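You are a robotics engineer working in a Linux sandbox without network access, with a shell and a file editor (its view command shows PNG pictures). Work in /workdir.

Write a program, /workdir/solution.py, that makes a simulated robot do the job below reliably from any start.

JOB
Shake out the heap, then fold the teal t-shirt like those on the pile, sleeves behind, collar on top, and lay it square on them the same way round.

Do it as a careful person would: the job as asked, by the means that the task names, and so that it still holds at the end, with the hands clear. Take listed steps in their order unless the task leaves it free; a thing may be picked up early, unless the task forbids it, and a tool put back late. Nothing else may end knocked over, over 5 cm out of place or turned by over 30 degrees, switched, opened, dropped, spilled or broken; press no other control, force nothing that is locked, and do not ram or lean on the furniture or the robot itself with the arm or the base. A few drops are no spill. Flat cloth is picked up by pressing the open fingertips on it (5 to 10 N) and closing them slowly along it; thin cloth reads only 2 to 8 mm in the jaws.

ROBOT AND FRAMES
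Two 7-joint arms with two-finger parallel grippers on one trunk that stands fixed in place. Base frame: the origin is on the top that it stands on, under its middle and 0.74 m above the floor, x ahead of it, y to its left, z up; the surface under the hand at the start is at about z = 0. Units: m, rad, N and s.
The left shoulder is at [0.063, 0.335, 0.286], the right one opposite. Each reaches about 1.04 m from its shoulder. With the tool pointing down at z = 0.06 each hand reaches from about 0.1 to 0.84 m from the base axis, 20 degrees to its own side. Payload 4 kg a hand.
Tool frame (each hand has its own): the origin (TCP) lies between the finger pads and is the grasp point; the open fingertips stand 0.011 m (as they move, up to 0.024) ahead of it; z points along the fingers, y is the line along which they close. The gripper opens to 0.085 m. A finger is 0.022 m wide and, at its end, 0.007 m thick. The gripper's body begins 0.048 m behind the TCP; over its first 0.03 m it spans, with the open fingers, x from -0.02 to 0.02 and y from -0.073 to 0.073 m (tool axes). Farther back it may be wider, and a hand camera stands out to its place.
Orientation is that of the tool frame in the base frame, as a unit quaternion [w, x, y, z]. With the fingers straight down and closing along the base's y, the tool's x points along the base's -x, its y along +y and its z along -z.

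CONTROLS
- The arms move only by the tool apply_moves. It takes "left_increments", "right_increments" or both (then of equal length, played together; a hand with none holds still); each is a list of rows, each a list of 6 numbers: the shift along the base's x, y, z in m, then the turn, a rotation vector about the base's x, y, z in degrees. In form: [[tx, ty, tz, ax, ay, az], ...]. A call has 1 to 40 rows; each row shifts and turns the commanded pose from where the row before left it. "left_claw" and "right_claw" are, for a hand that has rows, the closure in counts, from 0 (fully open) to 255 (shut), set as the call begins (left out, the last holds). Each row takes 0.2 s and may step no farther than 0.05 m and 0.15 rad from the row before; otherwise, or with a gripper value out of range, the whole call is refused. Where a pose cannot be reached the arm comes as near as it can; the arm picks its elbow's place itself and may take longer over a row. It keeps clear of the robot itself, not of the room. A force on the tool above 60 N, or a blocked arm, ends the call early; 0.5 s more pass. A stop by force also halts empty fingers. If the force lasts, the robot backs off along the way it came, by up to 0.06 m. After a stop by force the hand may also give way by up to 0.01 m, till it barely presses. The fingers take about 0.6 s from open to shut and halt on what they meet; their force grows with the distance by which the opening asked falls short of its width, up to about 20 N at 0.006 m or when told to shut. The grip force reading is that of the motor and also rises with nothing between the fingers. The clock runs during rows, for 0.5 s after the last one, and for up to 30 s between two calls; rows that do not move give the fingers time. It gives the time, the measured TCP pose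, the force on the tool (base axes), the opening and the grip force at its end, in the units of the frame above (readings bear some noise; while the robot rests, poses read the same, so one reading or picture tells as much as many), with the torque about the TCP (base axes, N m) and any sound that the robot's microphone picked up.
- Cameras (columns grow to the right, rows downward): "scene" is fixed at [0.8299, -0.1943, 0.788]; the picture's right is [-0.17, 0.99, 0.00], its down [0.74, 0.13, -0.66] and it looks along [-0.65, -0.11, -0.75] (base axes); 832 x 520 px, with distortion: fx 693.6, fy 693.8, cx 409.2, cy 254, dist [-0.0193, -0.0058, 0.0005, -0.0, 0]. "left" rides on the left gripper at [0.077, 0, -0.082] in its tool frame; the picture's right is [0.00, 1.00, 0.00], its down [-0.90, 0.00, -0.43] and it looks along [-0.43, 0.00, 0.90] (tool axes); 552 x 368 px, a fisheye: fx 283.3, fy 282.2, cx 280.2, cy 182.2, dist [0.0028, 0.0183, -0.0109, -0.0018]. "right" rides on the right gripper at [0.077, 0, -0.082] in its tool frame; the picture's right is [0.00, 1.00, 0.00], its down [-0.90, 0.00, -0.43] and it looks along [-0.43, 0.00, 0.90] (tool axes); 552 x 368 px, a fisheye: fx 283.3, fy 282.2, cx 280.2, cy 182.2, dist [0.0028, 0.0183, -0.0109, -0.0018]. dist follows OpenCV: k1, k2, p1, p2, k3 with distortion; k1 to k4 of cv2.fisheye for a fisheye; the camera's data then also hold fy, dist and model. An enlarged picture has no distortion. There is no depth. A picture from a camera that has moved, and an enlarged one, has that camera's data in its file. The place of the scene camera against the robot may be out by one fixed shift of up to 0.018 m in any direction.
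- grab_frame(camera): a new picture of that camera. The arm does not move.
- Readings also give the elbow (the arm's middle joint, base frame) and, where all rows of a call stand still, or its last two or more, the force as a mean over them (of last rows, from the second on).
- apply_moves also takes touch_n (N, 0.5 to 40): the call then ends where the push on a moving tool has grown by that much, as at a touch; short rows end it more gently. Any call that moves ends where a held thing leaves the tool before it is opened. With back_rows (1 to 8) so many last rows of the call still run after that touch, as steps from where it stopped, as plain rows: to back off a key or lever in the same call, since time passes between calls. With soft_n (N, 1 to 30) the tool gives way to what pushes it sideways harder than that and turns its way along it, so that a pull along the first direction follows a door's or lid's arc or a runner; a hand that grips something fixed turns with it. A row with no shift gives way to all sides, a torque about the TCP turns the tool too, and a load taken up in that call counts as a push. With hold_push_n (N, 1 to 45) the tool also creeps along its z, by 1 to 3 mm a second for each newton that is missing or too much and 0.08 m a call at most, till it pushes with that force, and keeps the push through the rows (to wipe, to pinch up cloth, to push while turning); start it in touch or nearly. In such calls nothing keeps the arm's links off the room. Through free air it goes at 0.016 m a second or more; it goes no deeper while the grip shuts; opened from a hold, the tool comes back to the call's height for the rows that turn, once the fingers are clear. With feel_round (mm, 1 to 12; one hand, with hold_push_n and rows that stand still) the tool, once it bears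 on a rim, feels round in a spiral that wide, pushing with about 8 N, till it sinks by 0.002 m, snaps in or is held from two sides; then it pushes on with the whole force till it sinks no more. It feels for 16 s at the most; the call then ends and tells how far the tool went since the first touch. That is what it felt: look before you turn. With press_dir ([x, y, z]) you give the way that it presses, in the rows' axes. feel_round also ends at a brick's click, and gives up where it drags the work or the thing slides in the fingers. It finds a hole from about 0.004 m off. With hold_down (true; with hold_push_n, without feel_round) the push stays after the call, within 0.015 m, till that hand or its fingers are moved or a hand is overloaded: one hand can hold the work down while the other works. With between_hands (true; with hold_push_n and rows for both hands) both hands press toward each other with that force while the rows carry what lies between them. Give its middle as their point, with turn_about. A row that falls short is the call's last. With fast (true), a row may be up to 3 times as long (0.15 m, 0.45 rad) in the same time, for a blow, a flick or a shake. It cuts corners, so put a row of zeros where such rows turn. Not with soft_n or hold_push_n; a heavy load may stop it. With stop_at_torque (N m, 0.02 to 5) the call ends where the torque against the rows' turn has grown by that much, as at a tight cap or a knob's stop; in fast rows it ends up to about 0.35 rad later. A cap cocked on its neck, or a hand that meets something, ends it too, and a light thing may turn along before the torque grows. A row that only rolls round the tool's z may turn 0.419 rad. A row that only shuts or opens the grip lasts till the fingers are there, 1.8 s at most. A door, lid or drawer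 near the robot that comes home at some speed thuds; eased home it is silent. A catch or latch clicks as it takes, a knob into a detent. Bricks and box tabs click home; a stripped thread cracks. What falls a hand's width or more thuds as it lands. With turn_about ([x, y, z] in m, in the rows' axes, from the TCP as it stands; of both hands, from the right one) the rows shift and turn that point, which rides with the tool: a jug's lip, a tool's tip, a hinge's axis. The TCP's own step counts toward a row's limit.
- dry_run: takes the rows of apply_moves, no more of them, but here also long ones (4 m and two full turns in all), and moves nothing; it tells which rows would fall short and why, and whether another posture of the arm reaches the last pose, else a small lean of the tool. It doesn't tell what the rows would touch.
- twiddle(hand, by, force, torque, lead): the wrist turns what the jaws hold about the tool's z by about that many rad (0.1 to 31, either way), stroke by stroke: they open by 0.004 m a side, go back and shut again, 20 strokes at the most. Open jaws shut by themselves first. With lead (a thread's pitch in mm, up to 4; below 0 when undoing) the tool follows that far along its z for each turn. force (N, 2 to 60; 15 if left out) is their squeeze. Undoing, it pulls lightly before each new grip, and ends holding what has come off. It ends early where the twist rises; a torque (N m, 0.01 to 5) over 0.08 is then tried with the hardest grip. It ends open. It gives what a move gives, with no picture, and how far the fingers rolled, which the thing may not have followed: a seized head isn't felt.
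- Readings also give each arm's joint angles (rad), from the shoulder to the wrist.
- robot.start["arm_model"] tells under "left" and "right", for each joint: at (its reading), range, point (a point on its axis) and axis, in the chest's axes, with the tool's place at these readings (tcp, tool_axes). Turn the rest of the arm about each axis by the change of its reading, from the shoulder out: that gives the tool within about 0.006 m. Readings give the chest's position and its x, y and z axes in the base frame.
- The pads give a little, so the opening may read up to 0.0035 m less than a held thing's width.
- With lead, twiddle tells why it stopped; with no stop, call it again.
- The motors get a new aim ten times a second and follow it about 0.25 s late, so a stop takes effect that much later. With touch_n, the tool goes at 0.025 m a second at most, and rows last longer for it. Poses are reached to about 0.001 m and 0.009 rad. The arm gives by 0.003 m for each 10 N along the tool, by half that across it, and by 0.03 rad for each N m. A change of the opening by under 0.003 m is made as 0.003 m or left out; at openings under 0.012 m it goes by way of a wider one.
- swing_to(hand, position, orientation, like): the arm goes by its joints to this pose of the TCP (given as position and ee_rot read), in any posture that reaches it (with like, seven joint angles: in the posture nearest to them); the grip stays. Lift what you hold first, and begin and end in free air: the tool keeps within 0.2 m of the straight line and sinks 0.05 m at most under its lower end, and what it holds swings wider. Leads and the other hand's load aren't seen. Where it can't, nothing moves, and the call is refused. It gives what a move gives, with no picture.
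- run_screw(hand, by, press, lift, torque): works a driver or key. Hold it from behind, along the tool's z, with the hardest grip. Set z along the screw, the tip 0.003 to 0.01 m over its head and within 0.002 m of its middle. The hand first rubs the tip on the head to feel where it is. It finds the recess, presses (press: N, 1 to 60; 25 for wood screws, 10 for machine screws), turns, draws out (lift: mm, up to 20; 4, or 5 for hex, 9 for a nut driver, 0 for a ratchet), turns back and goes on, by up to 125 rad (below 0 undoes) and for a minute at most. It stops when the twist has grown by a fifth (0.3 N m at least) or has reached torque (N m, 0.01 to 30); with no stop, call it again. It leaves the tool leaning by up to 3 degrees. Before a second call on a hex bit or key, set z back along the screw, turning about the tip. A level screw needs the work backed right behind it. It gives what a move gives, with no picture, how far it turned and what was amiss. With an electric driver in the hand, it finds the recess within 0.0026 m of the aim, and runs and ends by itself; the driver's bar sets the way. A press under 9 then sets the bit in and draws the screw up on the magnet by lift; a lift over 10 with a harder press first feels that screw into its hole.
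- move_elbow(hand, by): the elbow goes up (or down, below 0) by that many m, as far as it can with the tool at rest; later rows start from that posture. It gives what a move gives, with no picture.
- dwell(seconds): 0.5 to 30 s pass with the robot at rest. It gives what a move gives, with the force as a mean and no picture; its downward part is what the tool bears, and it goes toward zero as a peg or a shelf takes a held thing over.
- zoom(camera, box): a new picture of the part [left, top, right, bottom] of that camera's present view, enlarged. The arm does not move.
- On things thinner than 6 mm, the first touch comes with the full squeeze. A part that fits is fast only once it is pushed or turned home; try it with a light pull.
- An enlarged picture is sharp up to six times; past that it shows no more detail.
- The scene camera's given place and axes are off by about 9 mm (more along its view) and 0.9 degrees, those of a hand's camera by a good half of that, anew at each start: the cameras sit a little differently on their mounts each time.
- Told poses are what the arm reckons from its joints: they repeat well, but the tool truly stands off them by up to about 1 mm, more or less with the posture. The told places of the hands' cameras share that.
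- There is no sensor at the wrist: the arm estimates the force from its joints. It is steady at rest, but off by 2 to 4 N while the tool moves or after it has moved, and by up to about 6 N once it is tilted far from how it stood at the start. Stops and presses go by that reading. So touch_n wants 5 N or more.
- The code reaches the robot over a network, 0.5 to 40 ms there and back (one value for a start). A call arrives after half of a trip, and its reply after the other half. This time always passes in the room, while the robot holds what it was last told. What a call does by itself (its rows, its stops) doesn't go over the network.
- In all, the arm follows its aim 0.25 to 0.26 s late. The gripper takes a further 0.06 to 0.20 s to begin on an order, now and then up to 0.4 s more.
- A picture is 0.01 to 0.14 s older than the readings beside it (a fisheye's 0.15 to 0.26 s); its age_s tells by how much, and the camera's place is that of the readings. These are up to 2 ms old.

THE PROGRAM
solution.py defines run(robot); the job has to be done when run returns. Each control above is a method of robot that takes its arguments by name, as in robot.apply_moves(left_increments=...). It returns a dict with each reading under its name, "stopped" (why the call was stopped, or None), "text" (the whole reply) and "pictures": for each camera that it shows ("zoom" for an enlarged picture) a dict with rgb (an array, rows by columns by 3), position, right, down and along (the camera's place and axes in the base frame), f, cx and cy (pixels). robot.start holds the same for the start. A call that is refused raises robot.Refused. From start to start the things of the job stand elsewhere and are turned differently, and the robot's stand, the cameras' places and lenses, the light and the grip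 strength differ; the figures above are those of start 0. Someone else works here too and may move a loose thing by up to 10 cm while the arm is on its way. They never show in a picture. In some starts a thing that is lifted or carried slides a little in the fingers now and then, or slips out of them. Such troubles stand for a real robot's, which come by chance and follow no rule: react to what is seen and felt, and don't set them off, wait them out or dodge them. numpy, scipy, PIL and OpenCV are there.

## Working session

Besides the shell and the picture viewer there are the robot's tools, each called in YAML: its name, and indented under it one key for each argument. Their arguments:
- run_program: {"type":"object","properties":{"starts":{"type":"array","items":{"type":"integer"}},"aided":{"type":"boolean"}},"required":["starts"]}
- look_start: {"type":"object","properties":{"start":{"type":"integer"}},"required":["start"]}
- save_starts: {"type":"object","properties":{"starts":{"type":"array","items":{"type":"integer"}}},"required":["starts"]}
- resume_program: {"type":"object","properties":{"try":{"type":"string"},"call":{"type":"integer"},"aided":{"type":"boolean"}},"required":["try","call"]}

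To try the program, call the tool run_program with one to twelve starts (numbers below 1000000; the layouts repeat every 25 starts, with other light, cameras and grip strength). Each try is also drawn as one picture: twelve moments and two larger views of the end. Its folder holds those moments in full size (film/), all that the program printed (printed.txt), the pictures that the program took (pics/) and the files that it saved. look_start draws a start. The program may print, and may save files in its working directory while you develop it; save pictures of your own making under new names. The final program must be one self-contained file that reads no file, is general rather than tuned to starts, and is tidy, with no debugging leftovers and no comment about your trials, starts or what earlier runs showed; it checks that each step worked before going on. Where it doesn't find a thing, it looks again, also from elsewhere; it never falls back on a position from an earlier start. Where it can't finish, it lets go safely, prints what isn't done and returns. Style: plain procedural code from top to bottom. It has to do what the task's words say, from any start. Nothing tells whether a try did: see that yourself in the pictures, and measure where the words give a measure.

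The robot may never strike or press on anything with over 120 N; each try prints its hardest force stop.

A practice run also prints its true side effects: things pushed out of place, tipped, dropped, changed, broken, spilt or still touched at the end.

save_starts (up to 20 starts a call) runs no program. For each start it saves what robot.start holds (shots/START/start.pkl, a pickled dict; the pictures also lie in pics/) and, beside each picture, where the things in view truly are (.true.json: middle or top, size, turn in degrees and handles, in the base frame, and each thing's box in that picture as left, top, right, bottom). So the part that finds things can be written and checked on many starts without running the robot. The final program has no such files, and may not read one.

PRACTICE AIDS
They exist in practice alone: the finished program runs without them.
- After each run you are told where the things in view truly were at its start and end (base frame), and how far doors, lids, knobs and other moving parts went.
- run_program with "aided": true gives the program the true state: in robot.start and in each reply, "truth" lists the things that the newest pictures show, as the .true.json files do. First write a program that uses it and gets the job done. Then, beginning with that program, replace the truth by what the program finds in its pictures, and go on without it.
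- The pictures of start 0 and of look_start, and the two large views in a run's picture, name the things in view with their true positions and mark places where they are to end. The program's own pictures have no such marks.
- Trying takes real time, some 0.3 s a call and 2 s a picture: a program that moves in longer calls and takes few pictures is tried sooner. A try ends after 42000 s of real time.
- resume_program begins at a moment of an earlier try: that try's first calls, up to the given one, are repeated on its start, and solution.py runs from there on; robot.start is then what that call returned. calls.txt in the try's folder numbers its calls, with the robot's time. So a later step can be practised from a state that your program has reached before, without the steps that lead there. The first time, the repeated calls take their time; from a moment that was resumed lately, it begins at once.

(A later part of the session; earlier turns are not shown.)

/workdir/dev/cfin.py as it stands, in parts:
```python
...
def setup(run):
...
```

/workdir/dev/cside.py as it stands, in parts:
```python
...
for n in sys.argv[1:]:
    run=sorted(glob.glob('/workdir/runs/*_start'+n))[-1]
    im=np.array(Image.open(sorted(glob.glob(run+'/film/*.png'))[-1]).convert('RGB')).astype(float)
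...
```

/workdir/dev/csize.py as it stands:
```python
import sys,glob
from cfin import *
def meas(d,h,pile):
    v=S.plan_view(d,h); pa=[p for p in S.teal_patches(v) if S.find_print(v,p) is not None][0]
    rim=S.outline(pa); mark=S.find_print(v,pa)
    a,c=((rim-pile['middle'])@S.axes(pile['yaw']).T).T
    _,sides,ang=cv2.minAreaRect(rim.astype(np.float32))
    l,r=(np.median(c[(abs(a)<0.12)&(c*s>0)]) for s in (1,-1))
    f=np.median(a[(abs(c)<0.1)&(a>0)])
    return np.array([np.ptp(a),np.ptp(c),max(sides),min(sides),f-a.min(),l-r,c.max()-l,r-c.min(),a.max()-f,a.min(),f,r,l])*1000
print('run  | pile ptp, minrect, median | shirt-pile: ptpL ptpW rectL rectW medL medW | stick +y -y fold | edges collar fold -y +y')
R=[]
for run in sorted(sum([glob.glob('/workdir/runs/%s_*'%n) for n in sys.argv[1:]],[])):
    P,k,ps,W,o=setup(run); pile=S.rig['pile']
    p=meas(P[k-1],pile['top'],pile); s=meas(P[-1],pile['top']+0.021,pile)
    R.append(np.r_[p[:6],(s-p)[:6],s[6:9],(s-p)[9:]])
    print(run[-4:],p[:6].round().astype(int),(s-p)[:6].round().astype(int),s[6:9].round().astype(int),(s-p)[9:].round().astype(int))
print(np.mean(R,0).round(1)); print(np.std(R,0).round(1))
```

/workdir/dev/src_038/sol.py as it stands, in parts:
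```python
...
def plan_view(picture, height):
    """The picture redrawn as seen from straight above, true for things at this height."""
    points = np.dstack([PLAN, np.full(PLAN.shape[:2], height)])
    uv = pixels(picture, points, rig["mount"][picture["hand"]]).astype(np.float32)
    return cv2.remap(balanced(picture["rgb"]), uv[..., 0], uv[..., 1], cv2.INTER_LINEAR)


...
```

```bash
cd /workdir; for f in runs/0{2[4-9],3*}_*/log.txt; do grep -B1 "!! stopped" $f | grep -v "^--" | paste - - | sed "s#^#${f:5:13} #" | awk '{print $1,$3,$5,$6}' | cut -c1-90; done 2>/dev/null; grep -H -B3 "blocked" runs/0{2[4-9],3*}_*/log.txt | cut -c1-260; python dev/shg.py 036 037 2>/dev/null | cut -c1-120
```

```text
024_start743/ t=142.0 fold_in_half<next_step |
028_start1005 t=119.3 pinch<fold_in_half |
028_start1007 t=126.7 pinch<fold_in_half |
028_start1007 t=147.1 pinch<fold_in_half |
028_start1018 t=131.2 shake_out<next_step |
029_start1101 t=361.1 shake<shake |
029_start1105 t=195.2 shake_out<next_step |
029_start1107 t=216.2 pinch<take_lowest_corner |
029_start1108 t=323.0 pinch<take_lowest_corner |
029_start1108 t=378.7 lay_down<next_step |
036_start1602 t=230.2 pinch<pick_up |
036_start1602 t=250.7 pinch<pick_up |
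036_start1602 t=272.3 pinch<pick_up |
036_start1602 t=293.5 pinch<pick_up |
036_start1602 t=315.5 pinch<pick_up |
036_start1607 t=229.4 pinch<take_lowest_corner |
037_start1731 t=524.5 pinch<fold_in_half |
037_start1743 t=269.9 pinch<take_lowest_corner |
037_start1743 t=321.6 pinch<take_lowest_corner |
037_start1743 t=403.0 pinch<take_lowest_corner |
037_start1743 t=448.5 pinch<take_lowest_corner |
037_start1743 t=566.8 pinch<take_lowest_corner |
037_start1743 t=583.9 pinch<take_lowest_corner |
037_start1743 t=655.4 pinch<take_lowest_corner |
037_start1743 t=700.4 pinch<take_lowest_corner |
runs/029_start1108/log.txt-[8426s t=371.5 c200]  pinch<pick_up | l [0.44  0.44  0.324] F[ 0 -2 -1] g85.1/0 q[-0.3  0.2  0.   1.6 -0.   1.4  0. ] | r [ 0.082 -0.744  0.032] F[ 2 -1  8] g6.4/34 q[-1.5  0.7  0.   2.  -0.   0.5  1.5]
runs/029_start1108/log.txt-[8458s t=372.4 c201]  pinch<pick_up | l [0.44  0.44  0.324] F[ 0 -2 -1] g85.1/0 q[-0.3  0.2  0.   1.6 -0.   1.4  0. ] | r [ 0.082 -0.742  0.075] F[2 1 0] g6.4/34 q[-1.5  0.6  0.   1.9 -0.   0.6  1.5]
runs/029_start1108/log.txt-[8664s t=378.7 c202]  lay_down<next_step | l [0.44  0.44  0.324] F[0 0 0] g85.1/0 q[-0.3  0.2  0.   1.6 -0.   1.4  0. ] | r [ 0.372 -0.629  0.665] F[ 4  0 -2] g5.5/32 q[ 0.1 -0.6  0.6  2.  -1.   0.   1.4]
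runs/029_start1108/log.txt:   !! stopped stopped in row 15 (right hand): the arm was blocked (upper arm on something outside); the commanded pose is now the measured one
runs/029_start1108/log.txt:PRINT A step failed: stopped in row 15 (right hand): the arm was blocked (upper arm on something outside); the commanded pose is now the measured one
036_start1600 n 3 p015 ok 2.8/2.4 2.8/2.4 2.4/2.4 2.4/2.4
036_start1601 n 3 p021 ok 2.2/2.2 2.2/2.2 2.2/2.2 2.2/2.2
036_start1603 T 2 p030 BAD 2.8/8.4 2.5/4.3 2.5/4.0 2.5/4.0
036_start1604 n 1 p010 ok 7.2/2.4 2.4/2.4 2.4/2.4 2.4/2.4
036_start1605 n 1 p009 ? 2.3/2.3 2.3/2.3
036_start1605 n 2 p011 BAD 3.0/1.9 2.7/1.9 2.7/1.9 2.7/1.9
036_start1605 n 3 p015 ok 3.0/2.3 3.0/2.3 3.0/2.3 3.0/2.3
036_start1606 T 1 p010 ok 4.8/2.3 2.0/2.0 2.0/2.0 2.0/2.0
036_start1606 T 2 p013 BAD 3.2/7.2 3.2/2.9 2.9/2.3 2.9/2.3
036_start1607 n 1 p009 ok 1.9/2.6 1.9/2.6 1.9/2.6 1.9/2.6
036_start1608 n 1 p009 ok 2.3/2.3 2.3/2.3 2.0/2.3 2.0/2.3
036_start1608 n 5 p018 BAD 6.3/2.3 2.6/2.3 2.3/2.3 2.3/2.3
036_start1609 n 1 p009 ok 2.4/2.4 2.4/2.4 2.4/2.4 2.4/2.4
036_start1610 n 1 p009 ok 2.0/2.4 2.0/2.4 2.0/2.4 2.0/2.4
036_start1610 n 4 p023 ok 2.4/2.4 2.4/2.4 2.4/2.4 2.4/2.4
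036_start1618 T 1 p010 ok 8.1/2.4 2.4/2.4 2.4/2.4 2.4/2.4
037_start1700 n 1 p009 ok 2.4/3.2 1.9/3.2 1.9/3.2 1.9/3.2
037_start1700 n 3 p020 ok 1.9/2.4 1.9/2.4 1.9/2.4 1.9/2.4
037_start1701 n 1 p009 ok 2.3/2.3 2.3/2.3 2.3/2.3 2.3/2.3
037_start1701 n 5 p023 ok 2.3/2.3 2.3/2.3 2.3/2.3 2.3/2.3
037_start1702 T 3 p015 BAD 2.5/8.7 2.5/7.3 2.5/6.7 2.5/6.7
037_start1702 T 6 p023 BAD 7.3/6.7 2.5/5.9 2.5/5.3 2.5/4.8
037_start1703 T 2 p019 BAD 2.4/5.3 2.4/4.4 2.4/4.1 2.4/4.1
037_start1703 T 4 p026 ok 2.4/2.4 2.4/2.4 2.4/2.0 2.0/2.0
037_start1704 n 5 p023 ok 2.3/2.3 2.3/2.3 2.3/2.3 2.3/2.3
037_start1705 n 1 p009 ok 2.3/2.3 2.3/2.3 2.3/2.3 2.0/2.3
037_start1705 n 3 p018 ok 2.0/2.3 2.0/2.3 2.0/2.3 2.0/2.3
037_start1706 T 1 p010 ok 8.0/2.5 2.5/2.5 2.5/2.5 2.5/2.7
037_start1706 T 2 p014 BAD 6.7/4.5 2.0/3.5 2.0/3.5 2.0/3.5
037_start1706 T 6 p026 BAD 2.5/5.5 2.5/3.5 2.5/3.5
037_start1718 T 1 p010 ok 3.2/6.1 3.2/2.5 3.2/2.5 3.2/2.9
037_start1718 T 5 p025 BAD 5.5/5.1 2.5/5.1 2.5/3.2 2.5/3.2
037_start1718 T 6 p028 BAD 2.5/7.6 2.1/6.5 2.1/5.1 2.1/5.5
037_start1727 T 1 p010 ? 3.2/2.3 3.2/2.3
037_start1727 T 3 p014 BAD 2.7/2.3 2.3/2.3 2.3/2.3 2.3/2.3
037_start1727 T 4 p018 ok 2.3/2.3 2.3/2.3 2.1/2.1 2.3/2.1
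037_start1728 T 1 p010 ok 2.8/2.1 2.8/2.1 2.8/2.1 2.8/2.1
037_start1728 T 2 p017 ok 6.3/2.1 5.3/2.1 3.5/2.1 3.5/2.4
037_start1731 T 1 p014 BAD 2.5/7.1 2.5/4.0 2.5/3.1 2.5/3.7
037_start1731 T 2 p017 BAD 2.5/4.7 2.5/4.7 2.5/4.7
037_start1731 T 3 p020 ? 2.5/8.1 2.5/0.0
037_start1731 T 4 p021 ok 4.7/5.9 4.3/2.8 4.3/2.8 4.7/3.1
037_start1743 T 1 p010 ok 2.3/2.3 2.3/2.3 2.3/2.3 2.3/2.3
```

```bash
cd /workdir; cmp solution.py dev/sol_038.py && echo same; python dev/shg.py 036 037 >/dev/null 2>&1; cat dev/top.py; sed -n 1,30p dev/run1.py
```

```text
same
import sys,pickle
sys.path.insert(0,'/workdir/dev')
from l1 import *
def top(f,box,z,res=0.001,truth=True):
    p,T=pickle.load(open(f,'rb'))
    im=ortho(p,*box,z=z,res=res)
    im=np.ascontiguousarray(np.clip(255*(im/255.)**0.75,0,255).astype(np.uint8))
    px=lambda q:(int(round((q[1]-box[2])/res)),int(round((q[0]-box[0])/res)))
    for x in np.arange(np.ceil(box[0]*10)/10,box[1],0.1):
        cv2.putText(im,'%.1f'%x,(2,px((x,0))[1]),0,0.4,(255,0,0))
        for y in np.arange(np.ceil(box[2]*10)/10,box[3],0.1):
            cv2.drawMarker(im,px((x,y)),(255,0,0),cv2.MARKER_CROSS,5); cv2.putText(im,'%.1f'%y,(px((0,y))[0],12),0,0.4,(255,0,0))
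    for t in (T or []) if truth else []:
        if 'own_corners' in t:
            for i,q in enumerate(t['own_corners']+[t['neck']]): cv2.putText(im,'hhssn'[i],px(q),0,0.5,(255,255,0)); cv2.circle(im,px(q),2,(255,255,0),-1)
        elif t['centre'][2]>0.02:
            R=RZ(t['yaw'])[:2,:2]
            c=[px(V(*t['centre'][:2])+R@V(a*t['size'][0]/2,b*t['size'][1]/2)) for a,b in((1,1),(1,-1),(-1,-1),(-1,1))]
            cv2.polylines(im,[np.array(c)],True,(255,0,255))
    cv2.putText(im,'/'.join(f.split('/')[-2:])[:-4],(30,im.shape[0]-6),0,0.45,(255,0,0))
    return im
def sheet(ims,cols,out='/workdir/pics/m.png'):
    h=max(i.shape[0] for i in ims); w=max(i.shape[1] for i in ims)
    W=np.zeros((h*((len(ims)+cols-1)//cols),w*cols,3),np.uint8)
    for n,i in enumerate(ims): W[n//cols*h:n//cols*h+i.shape[0],n%cols*w:n%cols*w+i.shape[1]]=i
    cv2.imwrite(out,W[...,::-1])
"""all pictures of a run after the survey, in plan view"""
import sys,glob,re; sys.path.insert(0,'/workdir/dev')
from top import *
ims=[]; res=float(sys.argv[1]); cols=int(sys.argv[2])
for a in sys.argv[3:]:
    name,*lim=a.split(':'); lo,hi=(int(lim[0]),int(lim[1])) if lim else (7,99)
    d=glob.glob('/workdir/runs/'+name)[0]; L=open(d+'/log.txt').read().split('\n'); idx=[i for i,l in enumerate(L) if re.match(r'\s+p\d+_',l)]
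    for i,j in zip(idx,idx[1:]+[len(L)]):
        tag=L[i].split()[0]; g=[eval(l.split('grip_on_tip')[1]) for l in L[i:j] if '-> grip_on_tip' in l]
        if not lo<=int(tag[1:4])<=hi or (tag.endswith(('shake_out','heap','pile','survey')) and not g): continue
        box=(-0.02,0.64,-0.64,0.36) if int(d.split("start")[-1])%25 in (2,3,6,18) else (-0.02,0.64,-0.76,0.1); im=top(f'{d}/{tag}.pkl',box,0.006,res); px=lambda q:(int(round((q[1]-box[2])/res)),int(round((q[0]-box[0])/res)))
        for x,y,yaw in g: cv2.circle(im,px((x,y)),3,(255,0,255),-1)
        ims.append(im)
sheet(ims,cols)
```

View /workdir/pics/m.png

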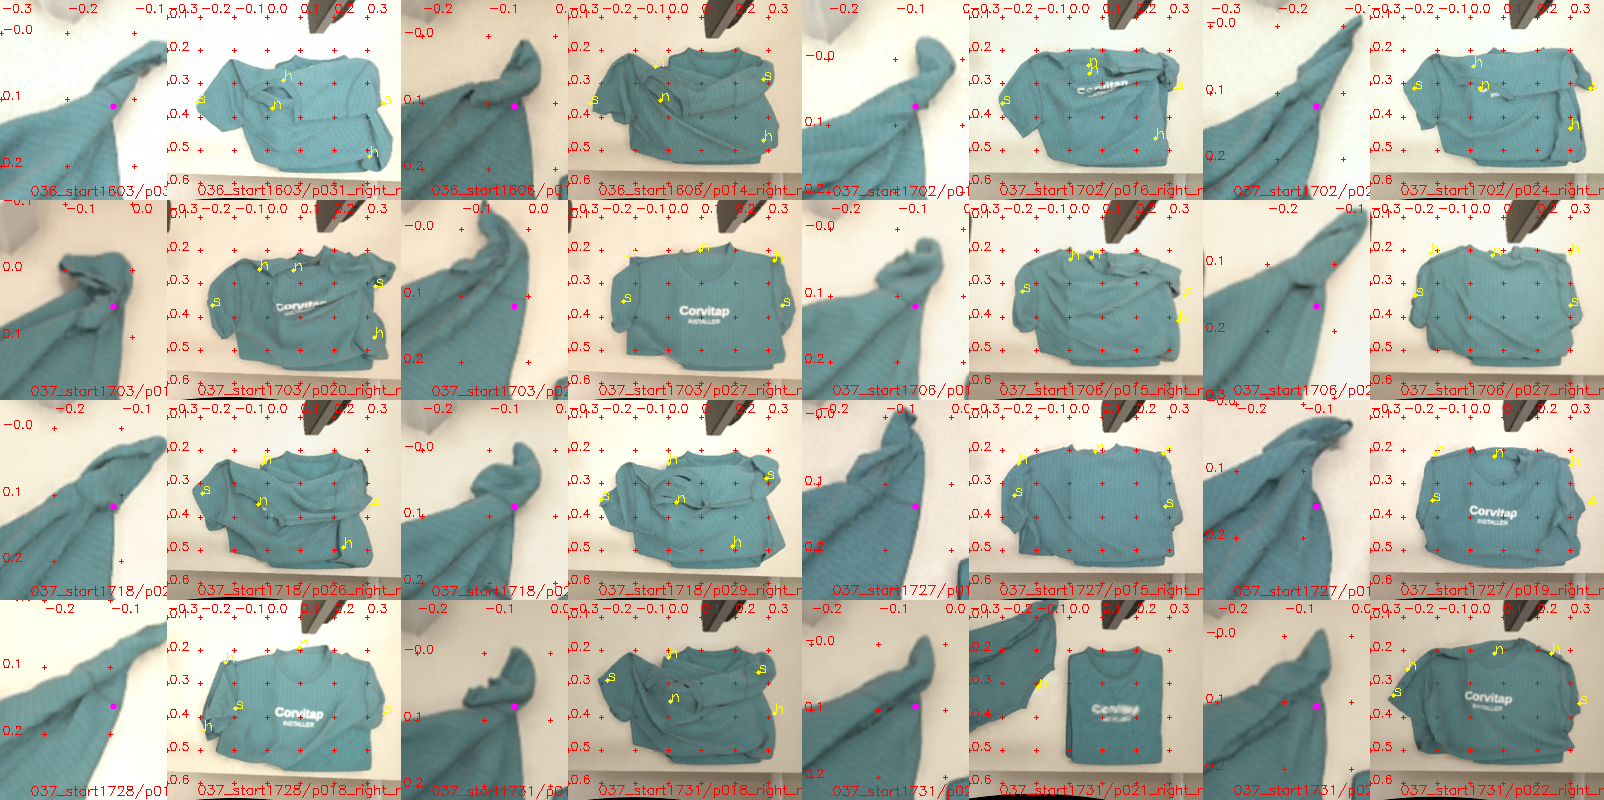

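run_program:
  starts: [3005,3007,3008,3009,3010,3011,3013,3015,3016,3019,3027,3043]

```text
start 3005: the program ran to its end; ended at 204 s after 108 calls; force stops 0; side effects: none; picture: runs/039_start3005/film.png
truly, at the start (base frame, m): teal t-shirt middle [0.36, -0.294, 0.041], its own corners (two of the hem, then the upper outer ends) [[0.347, -0.199, 0.009], [0.382, -0.302, 0.001], [0.253, -0.208, 0.008], [0.424, -0.218, 0.001]], the middle of its top edge [0.325, -0.4, 0.004], 12% lying open; folded teal t-shirt middle [0.37, 0.116, 0.029], turned 91.0 degrees; folded teal t-shirt middle [0.353, 0.112, 0.009], turned 88.0 degrees
truly, at the end (base frame, m): teal t-shirt middle [0.372, 0.115, 0.051], its own corners (two of the hem, then the upper outer ends) [[0.229, 0.112, 0.041], [0.232, 0.195, 0.047], [0.338, 0.073, 0.049], [0.332, 0.161, 0.04]], the middle of its top edge [0.186, 0.117, 0.043], 29% lying open; folded teal t-shirt middle [0.37, 0.116, 0.029], turned 91.0 degrees
The shirt lies folded on the pile.

start 3007: the program ran to its end; ended at 203 s after 109 calls; force stops 0; side effects: none; picture: runs/039_start3007/film.png
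truly, at the start (base frame, m): teal t-shirt middle [0.36, -0.294, 0.041], its own corners (two of the hem, then the upper outer ends) [[0.347, -0.199, 0.009], [0.382, -0.302, 0.001], [0.253, -0.208, 0.008], [0.424, -0.218, 0.001]], the middle of its top edge [0.325, -0.4, 0.004], 12% lying open; folded teal t-shirt middle [0.364, 0.131, 0.029], turned 92.0 degrees; folded teal t-shirt middle [0.347, 0.126, 0.009], turned 89.0 degrees
truly, at the end (base frame, m): teal t-shirt middle [0.376, 0.133, 0.052], its own corners (two of the hem, then the upper outer ends) [[0.233, 0.12, 0.042], [0.255, 0.211, 0.057], [0.341, 0.087, 0.049], [0.316, 0.149, 0.04]], the middle of its top edge [0.191, 0.138, 0.041], 28% lying open; folded teal t-shirt middle [0.365, 0.135, 0.029], turned 92.0 degrees; folded teal t-shirt middle [0.348, 0.128, 0.009], turned 90.0 degrees
The shirt lies folded on the pile.

start 3008: the program ran to its end; ended at 202 s after 108 calls; force stops 0; side effects: none; picture: runs/039_start3008/film.png
truly, at the start (base frame, m): teal t-shirt middle [0.36, -0.294, 0.041], its own corners (two of the hem, then the upper outer ends) [[0.347, -0.199, 0.009], [0.382, -0.302, 0.001], [0.253, -0.208, 0.008], [0.424, -0.218, 0.001]], the middle of its top edge [0.325, -0.4, 0.004], 12% lying open; folded teal t-shirt middle [0.366, 0.119, 0.029], turned 90.0 degrees; folded teal t-shirt middle [0.349, 0.115, 0.009], turned 88.0 degrees
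truly, at the end (base frame, m): teal t-shirt middle [0.377, 0.12, 0.051], its own corners (two of the hem, then the upper outer ends) [[0.238, 0.124, 0.041], [0.232, 0.215, 0.047], [0.342, 0.088, 0.058], [0.334, 0.151, 0.04]], the middle of its top edge [0.193, 0.122, 0.042], 28% lying open; folded teal t-shirt middle [0.365, 0.121, 0.029], turned 90.0 degrees
The shirt lies folded on the pile.

start 3009: the program ran to its end; ended at 199 s after 108 calls; force stops 0; side effects: none; picture: runs/039_start3009/film.png
truly, at the start (base frame, m): teal t-shirt middle [0.36, -0.294, 0.041], its own corners (two of the hem, then the upper outer ends) [[0.347, -0.199, 0.009], [0.382, -0.302, 0.001], [0.253, -0.208, 0.008], [0.424, -0.218, 0.001]], the middle of its top edge [0.325, -0.4, 0.004], 12% lying open; folded teal t-shirt middle [0.369, 0.116, 0.029], turned 91.0 degrees; folded teal t-shirt middle [0.352, 0.111, 0.009], turned 88.0 degrees
truly, at the end (base frame, m): teal t-shirt middle [0.384, 0.116, 0.051], its own corners (two of the hem, then the upper outer ends) [[0.245, 0.119, 0.047], [0.23, 0.2, 0.052], [0.349, 0.076, 0.056], [0.345, 0.145, 0.04]], the middle of its top edge [0.199, 0.117, 0.043], 29% lying open; folded teal t-shirt middle [0.369, 0.119, 0.029], turned 91.0 degrees
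The shirt lies folded on the pile.

start 3010: the program ran to its end; ended at 199 s after 108 calls; force stops 0; side effects: none; picture: runs/039_start3010/film.png
truly, at the start (base frame, m): teal t-shirt middle [0.36, -0.294, 0.041], its own corners (two of the hem, then the upper outer ends) [[0.347, -0.199, 0.009], [0.382, -0.302, 0.001], [0.253, -0.208, 0.008], [0.424, -0.218, 0.001]], the middle of its top edge [0.325, -0.4, 0.004], 12% lying open; folded teal t-shirt middle [0.37, 0.115, 0.029], turned 91.0 degrees; folded teal t-shirt middle [0.353, 0.109, 0.009], turned 89.0 degrees
truly, at the end (base frame, m): teal t-shirt middle [0.388, 0.114, 0.051], its own corners (two of the hem, then the upper outer ends) [[0.262, 0.121, 0.044], [0.235, 0.204, 0.049], [0.34, 0.073, 0.054], [0.35, 0.135, 0.04]], the middle of its top edge [0.197, 0.109, 0.044], 29% lying open; folded teal t-shirt middle [0.37, 0.115, 0.029], turned 91.0 degrees
The shirt lies folded on the pile.

start 3011: the program ran to its end; ended at 203 s after 109 calls; force stops 0; side effects: none; picture: runs/039_start3011/film.png
truly, at the start (base frame, m): teal t-shirt middle [0.36, -0.294, 0.041], its own corners (two of the hem, then the upper outer ends) [[0.347, -0.199, 0.009], [0.382, -0.302, 0.001], [0.253, -0.208, 0.008], [0.424, -0.218, 0.001]], the middle of its top edge [0.325, -0.4, 0.004], 12% lying open; folded teal t-shirt middle [0.365, 0.14, 0.029], turned 94.0 degrees; folded teal t-shirt middle [0.35, 0.131, 0.009], turned 91.0 degrees
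truly, at the end (base frame, m): teal t-shirt middle [0.375, 0.141, 0.051], its own corners (two of the hem, then the upper outer ends) [[0.234, 0.136, 0.041], [0.235, 0.189, 0.046], [0.332, 0.104, 0.049], [0.322, 0.175, 0.044]], the middle of its top edge [0.187, 0.13, 0.041], 28% lying open; folded teal t-shirt middle [0.365, 0.14, 0.029], turned 94.0 degrees; folded teal t-shirt middle [0.35, 0.131, 0.009], turned 91.0 degrees
The shirt lies folded on the pile.

start 3013: the program ran to its end; ended at 573 s after 303 calls; force stops 0; side effects: none; picture: runs/039_start3013/film.png
truly, at the start (base frame, m): teal t-shirt middle [0.36, -0.294, 0.041], its own corners (two of the hem, then the upper outer ends) [[0.347, -0.199, 0.009], [0.382, -0.302, 0.001], [0.253, -0.208, 0.008], [0.424, -0.218, 0.001]], the middle of its top edge [0.325, -0.4, 0.004], 12% lying open; folded teal t-shirt middle [0.362, 0.129, 0.029], turned 87.0 degrees; folded teal t-shirt middle [0.346, 0.129, 0.009], turned 85.0 degrees
truly, at the end (base frame, m): teal t-shirt middle [0.374, 0.132, 0.052], its own corners (two of the hem, then the upper outer ends) [[0.231, 0.139, 0.042], [0.228, 0.232, 0.046], [0.337, 0.083, 0.058], [0.333, 0.165, 0.04]], the middle of its top edge [0.192, 0.144, 0.042], 28% lying open; folded teal t-shirt middle [0.363, 0.136, 0.029], turned 88.0 degrees; folded teal t-shirt middle [0.346, 0.138, 0.009], turned 85.0 degrees
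The shirt lies folded on the pile.

start 3015: the program ran to its end; ended at 199 s after 108 calls; force stops 0; side effects: none; picture: runs/039_start3015/film.png
truly, at the start (base frame, m): teal t-shirt middle [0.36, -0.294, 0.041], its own corners (two of the hem, then the upper outer ends) [[0.347, -0.199, 0.009], [0.382, -0.302, 0.001], [0.253, -0.208, 0.008], [0.424, -0.218, 0.001]], the middle of its top edge [0.325, -0.4, 0.004], 12% lying open; folded teal t-shirt middle [0.361, 0.132, 0.029], turned 90.0 degrees; folded teal t-shirt middle [0.344, 0.129, 0.009], turned 87.0 degrees
truly, at the end (base frame, m): teal t-shirt middle [0.365, 0.131, 0.052], its own corners (two of the hem, then the upper outer ends) [[0.234, 0.133, 0.044], [0.231, 0.229, 0.046], [0.322, 0.091, 0.059], [0.319, 0.174, 0.04]], the middle of its top edge [0.178, 0.141, 0.043], 29% lying open; folded teal t-shirt middle [0.361, 0.132, 0.029], turned 90.0 degrees
The shirt lies folded on the pile.

start 3016: the program ran to its end; ended at 207 s after 107 calls; force stops 0; side effects: none; picture: runs/039_start3016/film.png
truly, at the start (base frame, m): teal t-shirt middle [0.36, -0.294, 0.041], its own corners (two of the hem, then the upper outer ends) [[0.347, -0.199, 0.009], [0.382, -0.302, 0.001], [0.253, -0.208, 0.008], [0.424, -0.218, 0.001]], the middle of its top edge [0.325, -0.4, 0.004], 12% lying open; folded teal t-shirt middle [0.364, 0.066, 0.029], turned 90.0 degrees; folded teal t-shirt middle [0.347, 0.063, 0.009], turned 88.0 degrees
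truly, at the end (base frame, m): teal t-shirt middle [0.373, 0.064, 0.051], its own corners (two of the hem, then the upper outer ends) [[0.242, 0.072, 0.047], [0.242, 0.129, 0.047], [0.338, 0.013, 0.048], [0.32, 0.096, 0.042]], the middle of its top edge [0.186, 0.069, 0.041], 29% lying open
The shirt lies folded on the pile.

start 3019: the program ran to its end; ended at 204 s after 108 calls; force stops 0; side effects: none; picture: runs/039_start3019/film.png
truly, at the start (base frame, m): teal t-shirt middle [0.36, -0.294, 0.041], its own corners (two of the hem, then the upper outer ends) [[0.347, -0.199, 0.009], [0.382, -0.302, 0.001], [0.253, -0.208, 0.008], [0.424, -0.218, 0.001]], the middle of its top edge [0.325, -0.4, 0.004], 12% lying open; folded teal t-shirt middle [0.363, 0.137, 0.029], turned 91.0 degrees; folded teal t-shirt middle [0.345, 0.132, 0.009], turned 89.0 degrees
truly, at the end (base frame, m): teal t-shirt middle [0.367, 0.137, 0.051], its own corners (two of the hem, then the upper outer ends) [[0.21, 0.127, 0.042], [0.235, 0.208, 0.048], [0.332, 0.086, 0.056], [0.318, 0.166, 0.047]], the middle of its top edge [0.179, 0.138, 0.043], 29% lying open; folded teal t-shirt middle [0.363, 0.14, 0.029], turned 91.0 degrees; folded teal t-shirt middle [0.346, 0.135, 0.009], turned 89.0 degrees
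The shirt lies folded on the pile.

start 3027: the program ran to its end; ended at 221 s after 115 calls; force stops 0; side effects: none; picture: runs/039_start3027/film.png
truly, at the start (base frame, m): teal t-shirt middle [-0.188, 0.038, 0.041], its own corners (two of the hem, then the upper outer ends) [[-0.246, -0.038, 0.009], [-0.198, 0.06, 0.001], [-0.173, -0.099, 0.008], [-0.287, 0.03, 0.001]], the middle of its top edge [-0.088, 0.089, 0.004], 12% lying open
truly, at the end (base frame, m): teal t-shirt middle [-0.52, -0.266, 0.051], its own corners (two of the hem, then the upper outer ends) [[-0.405, -0.328, 0.042], [-0.479, -0.399, 0.044], [-0.464, -0.286, 0.04], [-0.496, -0.328, 0.059]], the middle of its top edge [-0.373, -0.4, 0.041], 30% lying open; folded teal t-shirt middle [-0.508, -0.271, 0.029], turned -135.0 degrees; folded teal t-shirt middle [-0.493, -0.281, 0.009], turned -137.0 degrees
The shirt lies folded on the pile.

start 3043: the program ran to its end; ended at 216 s after 117 calls; force stops 0; side effects: none; picture: runs/039_start3043/film.png
truly, at the start (base frame, m): teal t-shirt middle [-0.188, 0.038, 0.041], its own corners (two of the hem, then the upper outer ends) [[-0.246, -0.038, 0.009], [-0.198, 0.06, 0.001], [-0.173, -0.099, 0.008], [-0.287, 0.03, 0.001]], the middle of its top edge [-0.088, 0.089, 0.004], 12% lying open
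truly, at the end (base frame, m): teal t-shirt middle [-0.513, -0.263, 0.05], its own corners (two of the hem, then the upper outer ends) [[-0.402, -0.326, 0.041], [-0.453, -0.41, 0.041], [-0.459, -0.28, 0.04], [-0.505, -0.335, 0.044]], the middle of its top edge [-0.367, -0.387, 0.041], 30% lying open; folded teal t-shirt middle [-0.502, -0.265, 0.029], turned -133.0 degrees; folded teal t-shirt middle [-0.486, -0.273, 0.009], turned -136.0 degrees
The shirt lies folded on the pile.
```

```bash
cd /workdir; python dev/csize.py 039 2>&1 | tail -17; python dev/cfin.py 039 2>&1 | tail -14
```

```text
run  | pile ptp, minrect, median | shirt-pile: ptpL ptpW rectL rectW medL medW | stick +y -y fold | edges collar fold -y +y
3005 [352 278 352 278 350 273] [13  9 10  6 11  7] [5 3 3] [-16  -5  -3   4]
3007 [353 278 353 278 351 274] [13 10 10  8 10  9] [4 2 5] [-10   0  -1   8]
3008 [351 278 351 278 351 271] [ 7  4  8  3 -1  2] [6 2 8] [-3 -4 -1  1]
3009 [351 276 351 276 349 270] [ 4  7  3  8 -6  8] [ 3  2 12] [ 1 -4 -4  4]
3010 [354 279 354 279 353 274] [13  7 14  6  4  6] [ 4  2 10] [-2  3 -4  2]
3011 [354 279 354 279 353 275] [9 1 8 1 8 1] [2 2 3] [-10  -2   1   2]
3013 [351 276 351 276 349 272] [ 3 -1  3 -1 -4 -2] [4 1 9] [-2 -5  5  3]
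3015 [353 279 353 279 352 274] [13 11 13  9  9  7] [6 2 5] [-13  -3  -4   3]
3016 [350 276 350 276 349 270] [9 9 6 8 6 8] [7 1 3] [-10  -4  -8   0]
3019 [350 277 350 277 348 272] [9 3 8 3 7 0] [5 4 4] [-12  -5   1   1]
3027 [350 277 350 277 350 272] [31 18 31 18 16 16] [ 2  5 15] [-19  -2  -5  11]
3043 [351 277 351 277 349 272] [16 21 13 19 13 19] [2 6 5] [-17  -4  -6  13]
[351.7 277.6 351.7 277.6 350.4 272.3  11.8   8.3  10.6   7.2   6.3   6.8
   4.2   2.6   6.9  -9.4  -3.2  -2.5   4.3]
[1.5 1.2 1.5 1.2 1.5 1.5 6.8 6.2 6.9 5.8 6.4 5.9 1.7 1.3 3.8 6.4 2.3 3.3
 4.1]
3005 pile 0.350 0.273 top 0.037 over collar/fold/-y/+y [18. -1.  6. 11.] print [-5. -8.] rot 0.0 crease 0.019
3007 pile 0.351 0.274 top 0.035 over collar/fold/-y/+y [13.  7.  4. 14.] print [-7.  4.] rot -1.3 crease 0.021
3008 pile 0.351 0.271 top 0.036 over collar/fold/-y/+y [ 6.  6.  5. 10.] print [ 6. -8.] rot -0.5 crease 0.018
3009 pile 0.349 0.271 top 0.034 over collar/fold/-y/+y [1. 9. 8. 8.] print [ 9. -4.] rot -0.1 crease 0.019
3010 pile 0.353 0.274 top 0.035 over collar/fold/-y/+y [ 4. 15.  8.  7.] print [ 8. -8.] rot 0.8 crease 0.029
3011 pile 0.353 0.275 top 0.036 over collar/fold/-y/+y [14.  2.  3.  7.] print [-5. -6.] rot -1.9 crease 0.019
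3013 pile 0.349 0.271 top 0.032 over collar/fold/-y/+y [ 5.  5. -2.  9.] print [ 6. -4.] rot -0.8 crease 0.019
3015 pile 0.352 0.274 top 0.036 over collar/fold/-y/+y [15.  4.  7. 11.] print [-2. -9.] rot -1.2 crease 0.026
3016 pile 0.349 0.270 top 0.035 over collar/fold/-y/+y [13.  1. 11.  9.] print [-1. -5.] rot -1.7 crease 0.020
3019 pile 0.348 0.271 top 0.033 over collar/fold/-y/+y [15. -0.  5.  8.] print [-3. -6.] rot 0.2 crease 0.024
3027 pile 0.350 0.272 top 0.037 over collar/fold/-y/+y [22. 15. 11. 15.] print [-12.  -3.] rot 0.3 crease 0.021
3043 pile 0.349 0.272 top 0.036 over collar/fold/-y/+y [20.  3. 13. 18.] print [-6. -4.] rot 2.0 crease 0.027
```

View /workdir/pics/m.png

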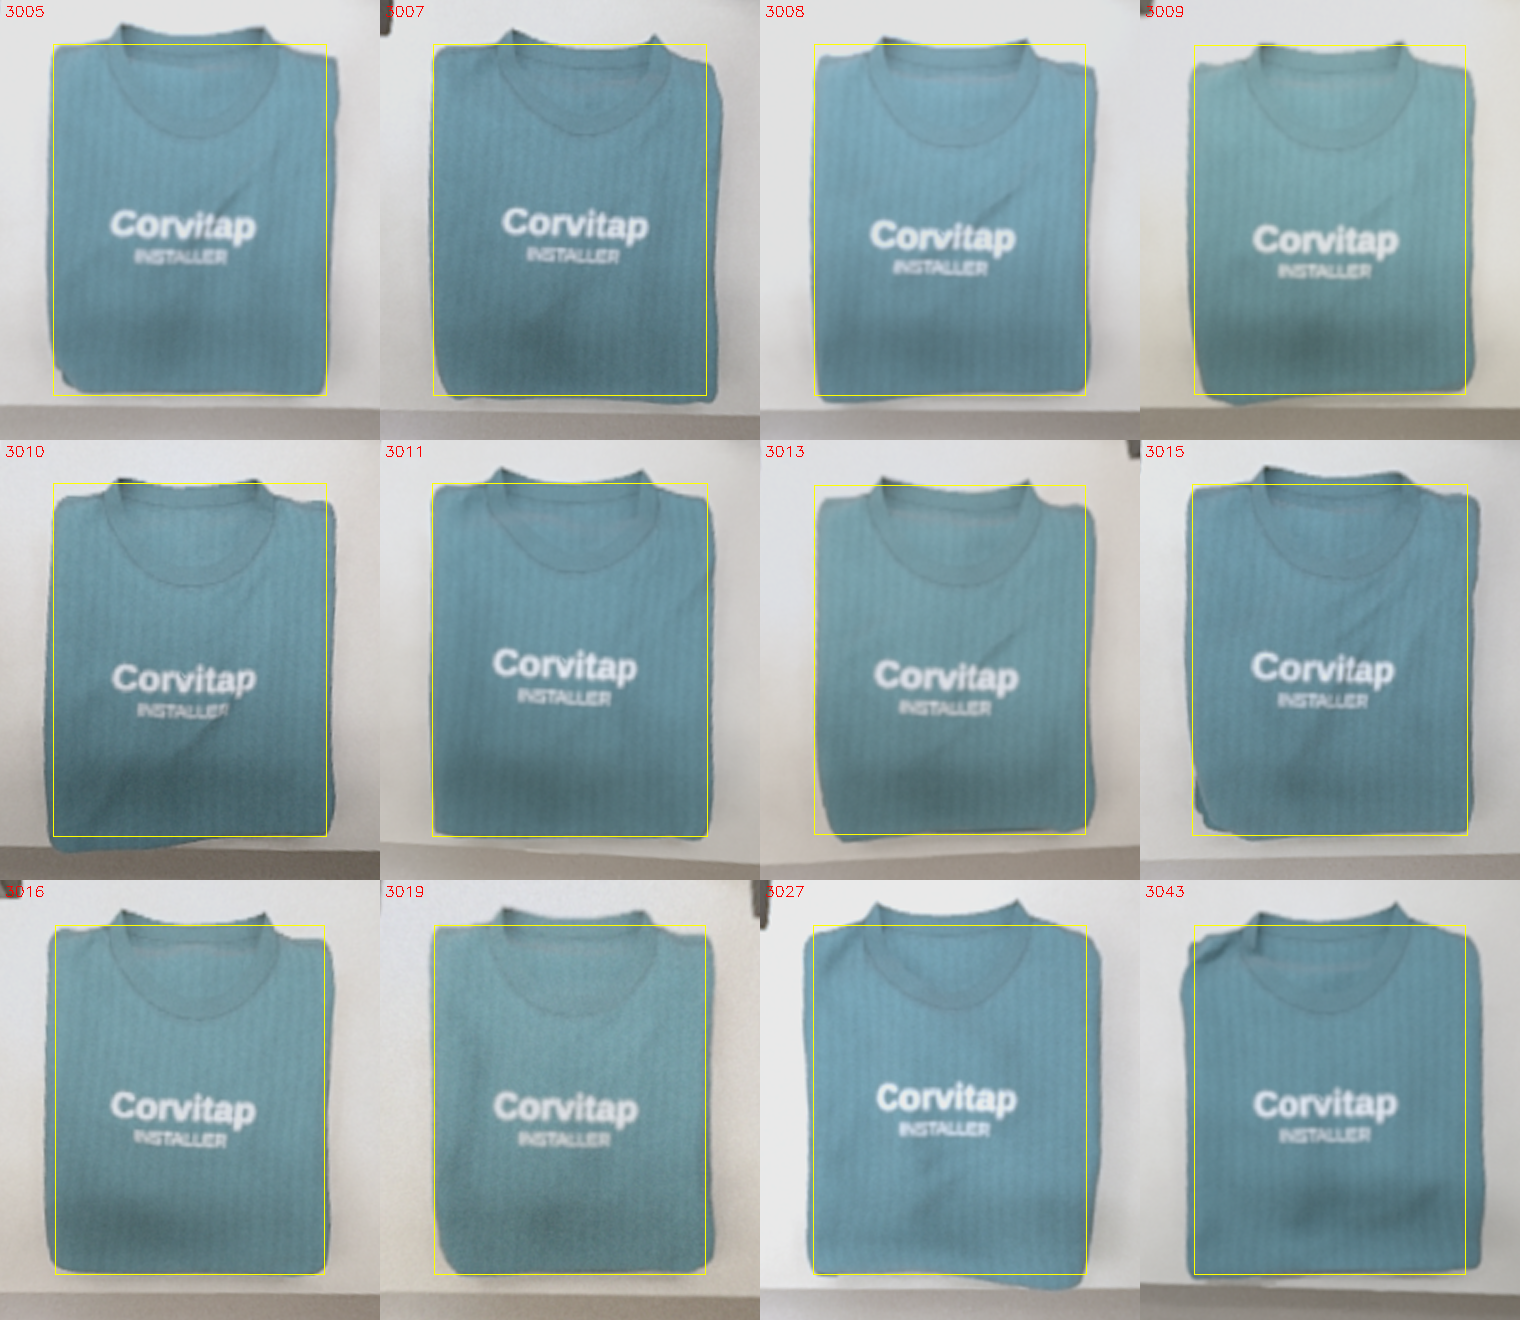

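```bash
cd /workdir; cat runs/039_start3013/printed.txt; cat dev/chalf.py; cat > dev/call.py <<'E'
import sys,glob
from cfin import *
run=sorted(glob.glob('/workdir/runs/*_start'+sys.argv[1]))[-1]
P,k,ps,W,o=setup(run); T=[]
for d,p in list(zip(P,ps))[k+4:]:
    v=S.plan_view(d,0.004)[40:380,60:640]; im=np.ascontiguousarray((255*(np.clip(v,0,255)/255)**0.6).astype(np.uint8))
    im=cv2.resize(im,None,fx=0.66,fy=0.66,interpolation=cv2.INTER_AREA); cv2.putText(im,p[-13:-4],(4,16),0,0.5,(255,0,0),1); T.append(im)
while len(T)%4: T.append(0*T[0])
Image.fromarray(np.vstack([np.hstack(T[i:i+4]) for i in range(0,len(T),4)])).save('/workdir/pics/m.png')
E
python dev/call.py 3013
```

```text
The shirt lies folded on the pile.
import sys,glob
from cfin import *
for run in sorted(sum([glob.glob('/workdir/runs/%s_*'%n) for n in sys.argv[1:]],[])):
    P,k,ps,W,o=setup(run); pile=S.rig['pile']
    if S.rig['behind']: h=S.find_overhang(P[-2])
    else:
        v,pa=S.see_shirt(P[-3]); h=S.find_half_fold(v,pa)
    v=S.plan_view(P[-1],pile['top']+0.021); pa=S.teal_patches(v)[0]; m=S.find_print(v,pa)
    a,c=((S.outline(pa)-pile['middle'])@S.axes(pile['yaw']).T).T
    f=np.median(a[(abs(c)<0.1)&(a>0)])
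    print(run[-13:],'T' if S.rig['behind'] else 'n','pile %.0f half %.0f skew %.3f yaw %.1f final med %.0f max %.0f crease %.3f'%(pile['length']*1e3,h['length']*1e3,h['skew'],h['yaw'],1e3*(f-a.min()),1e3*np.ptp(a),S.creasing(v,pa,m.mean(0))))
```

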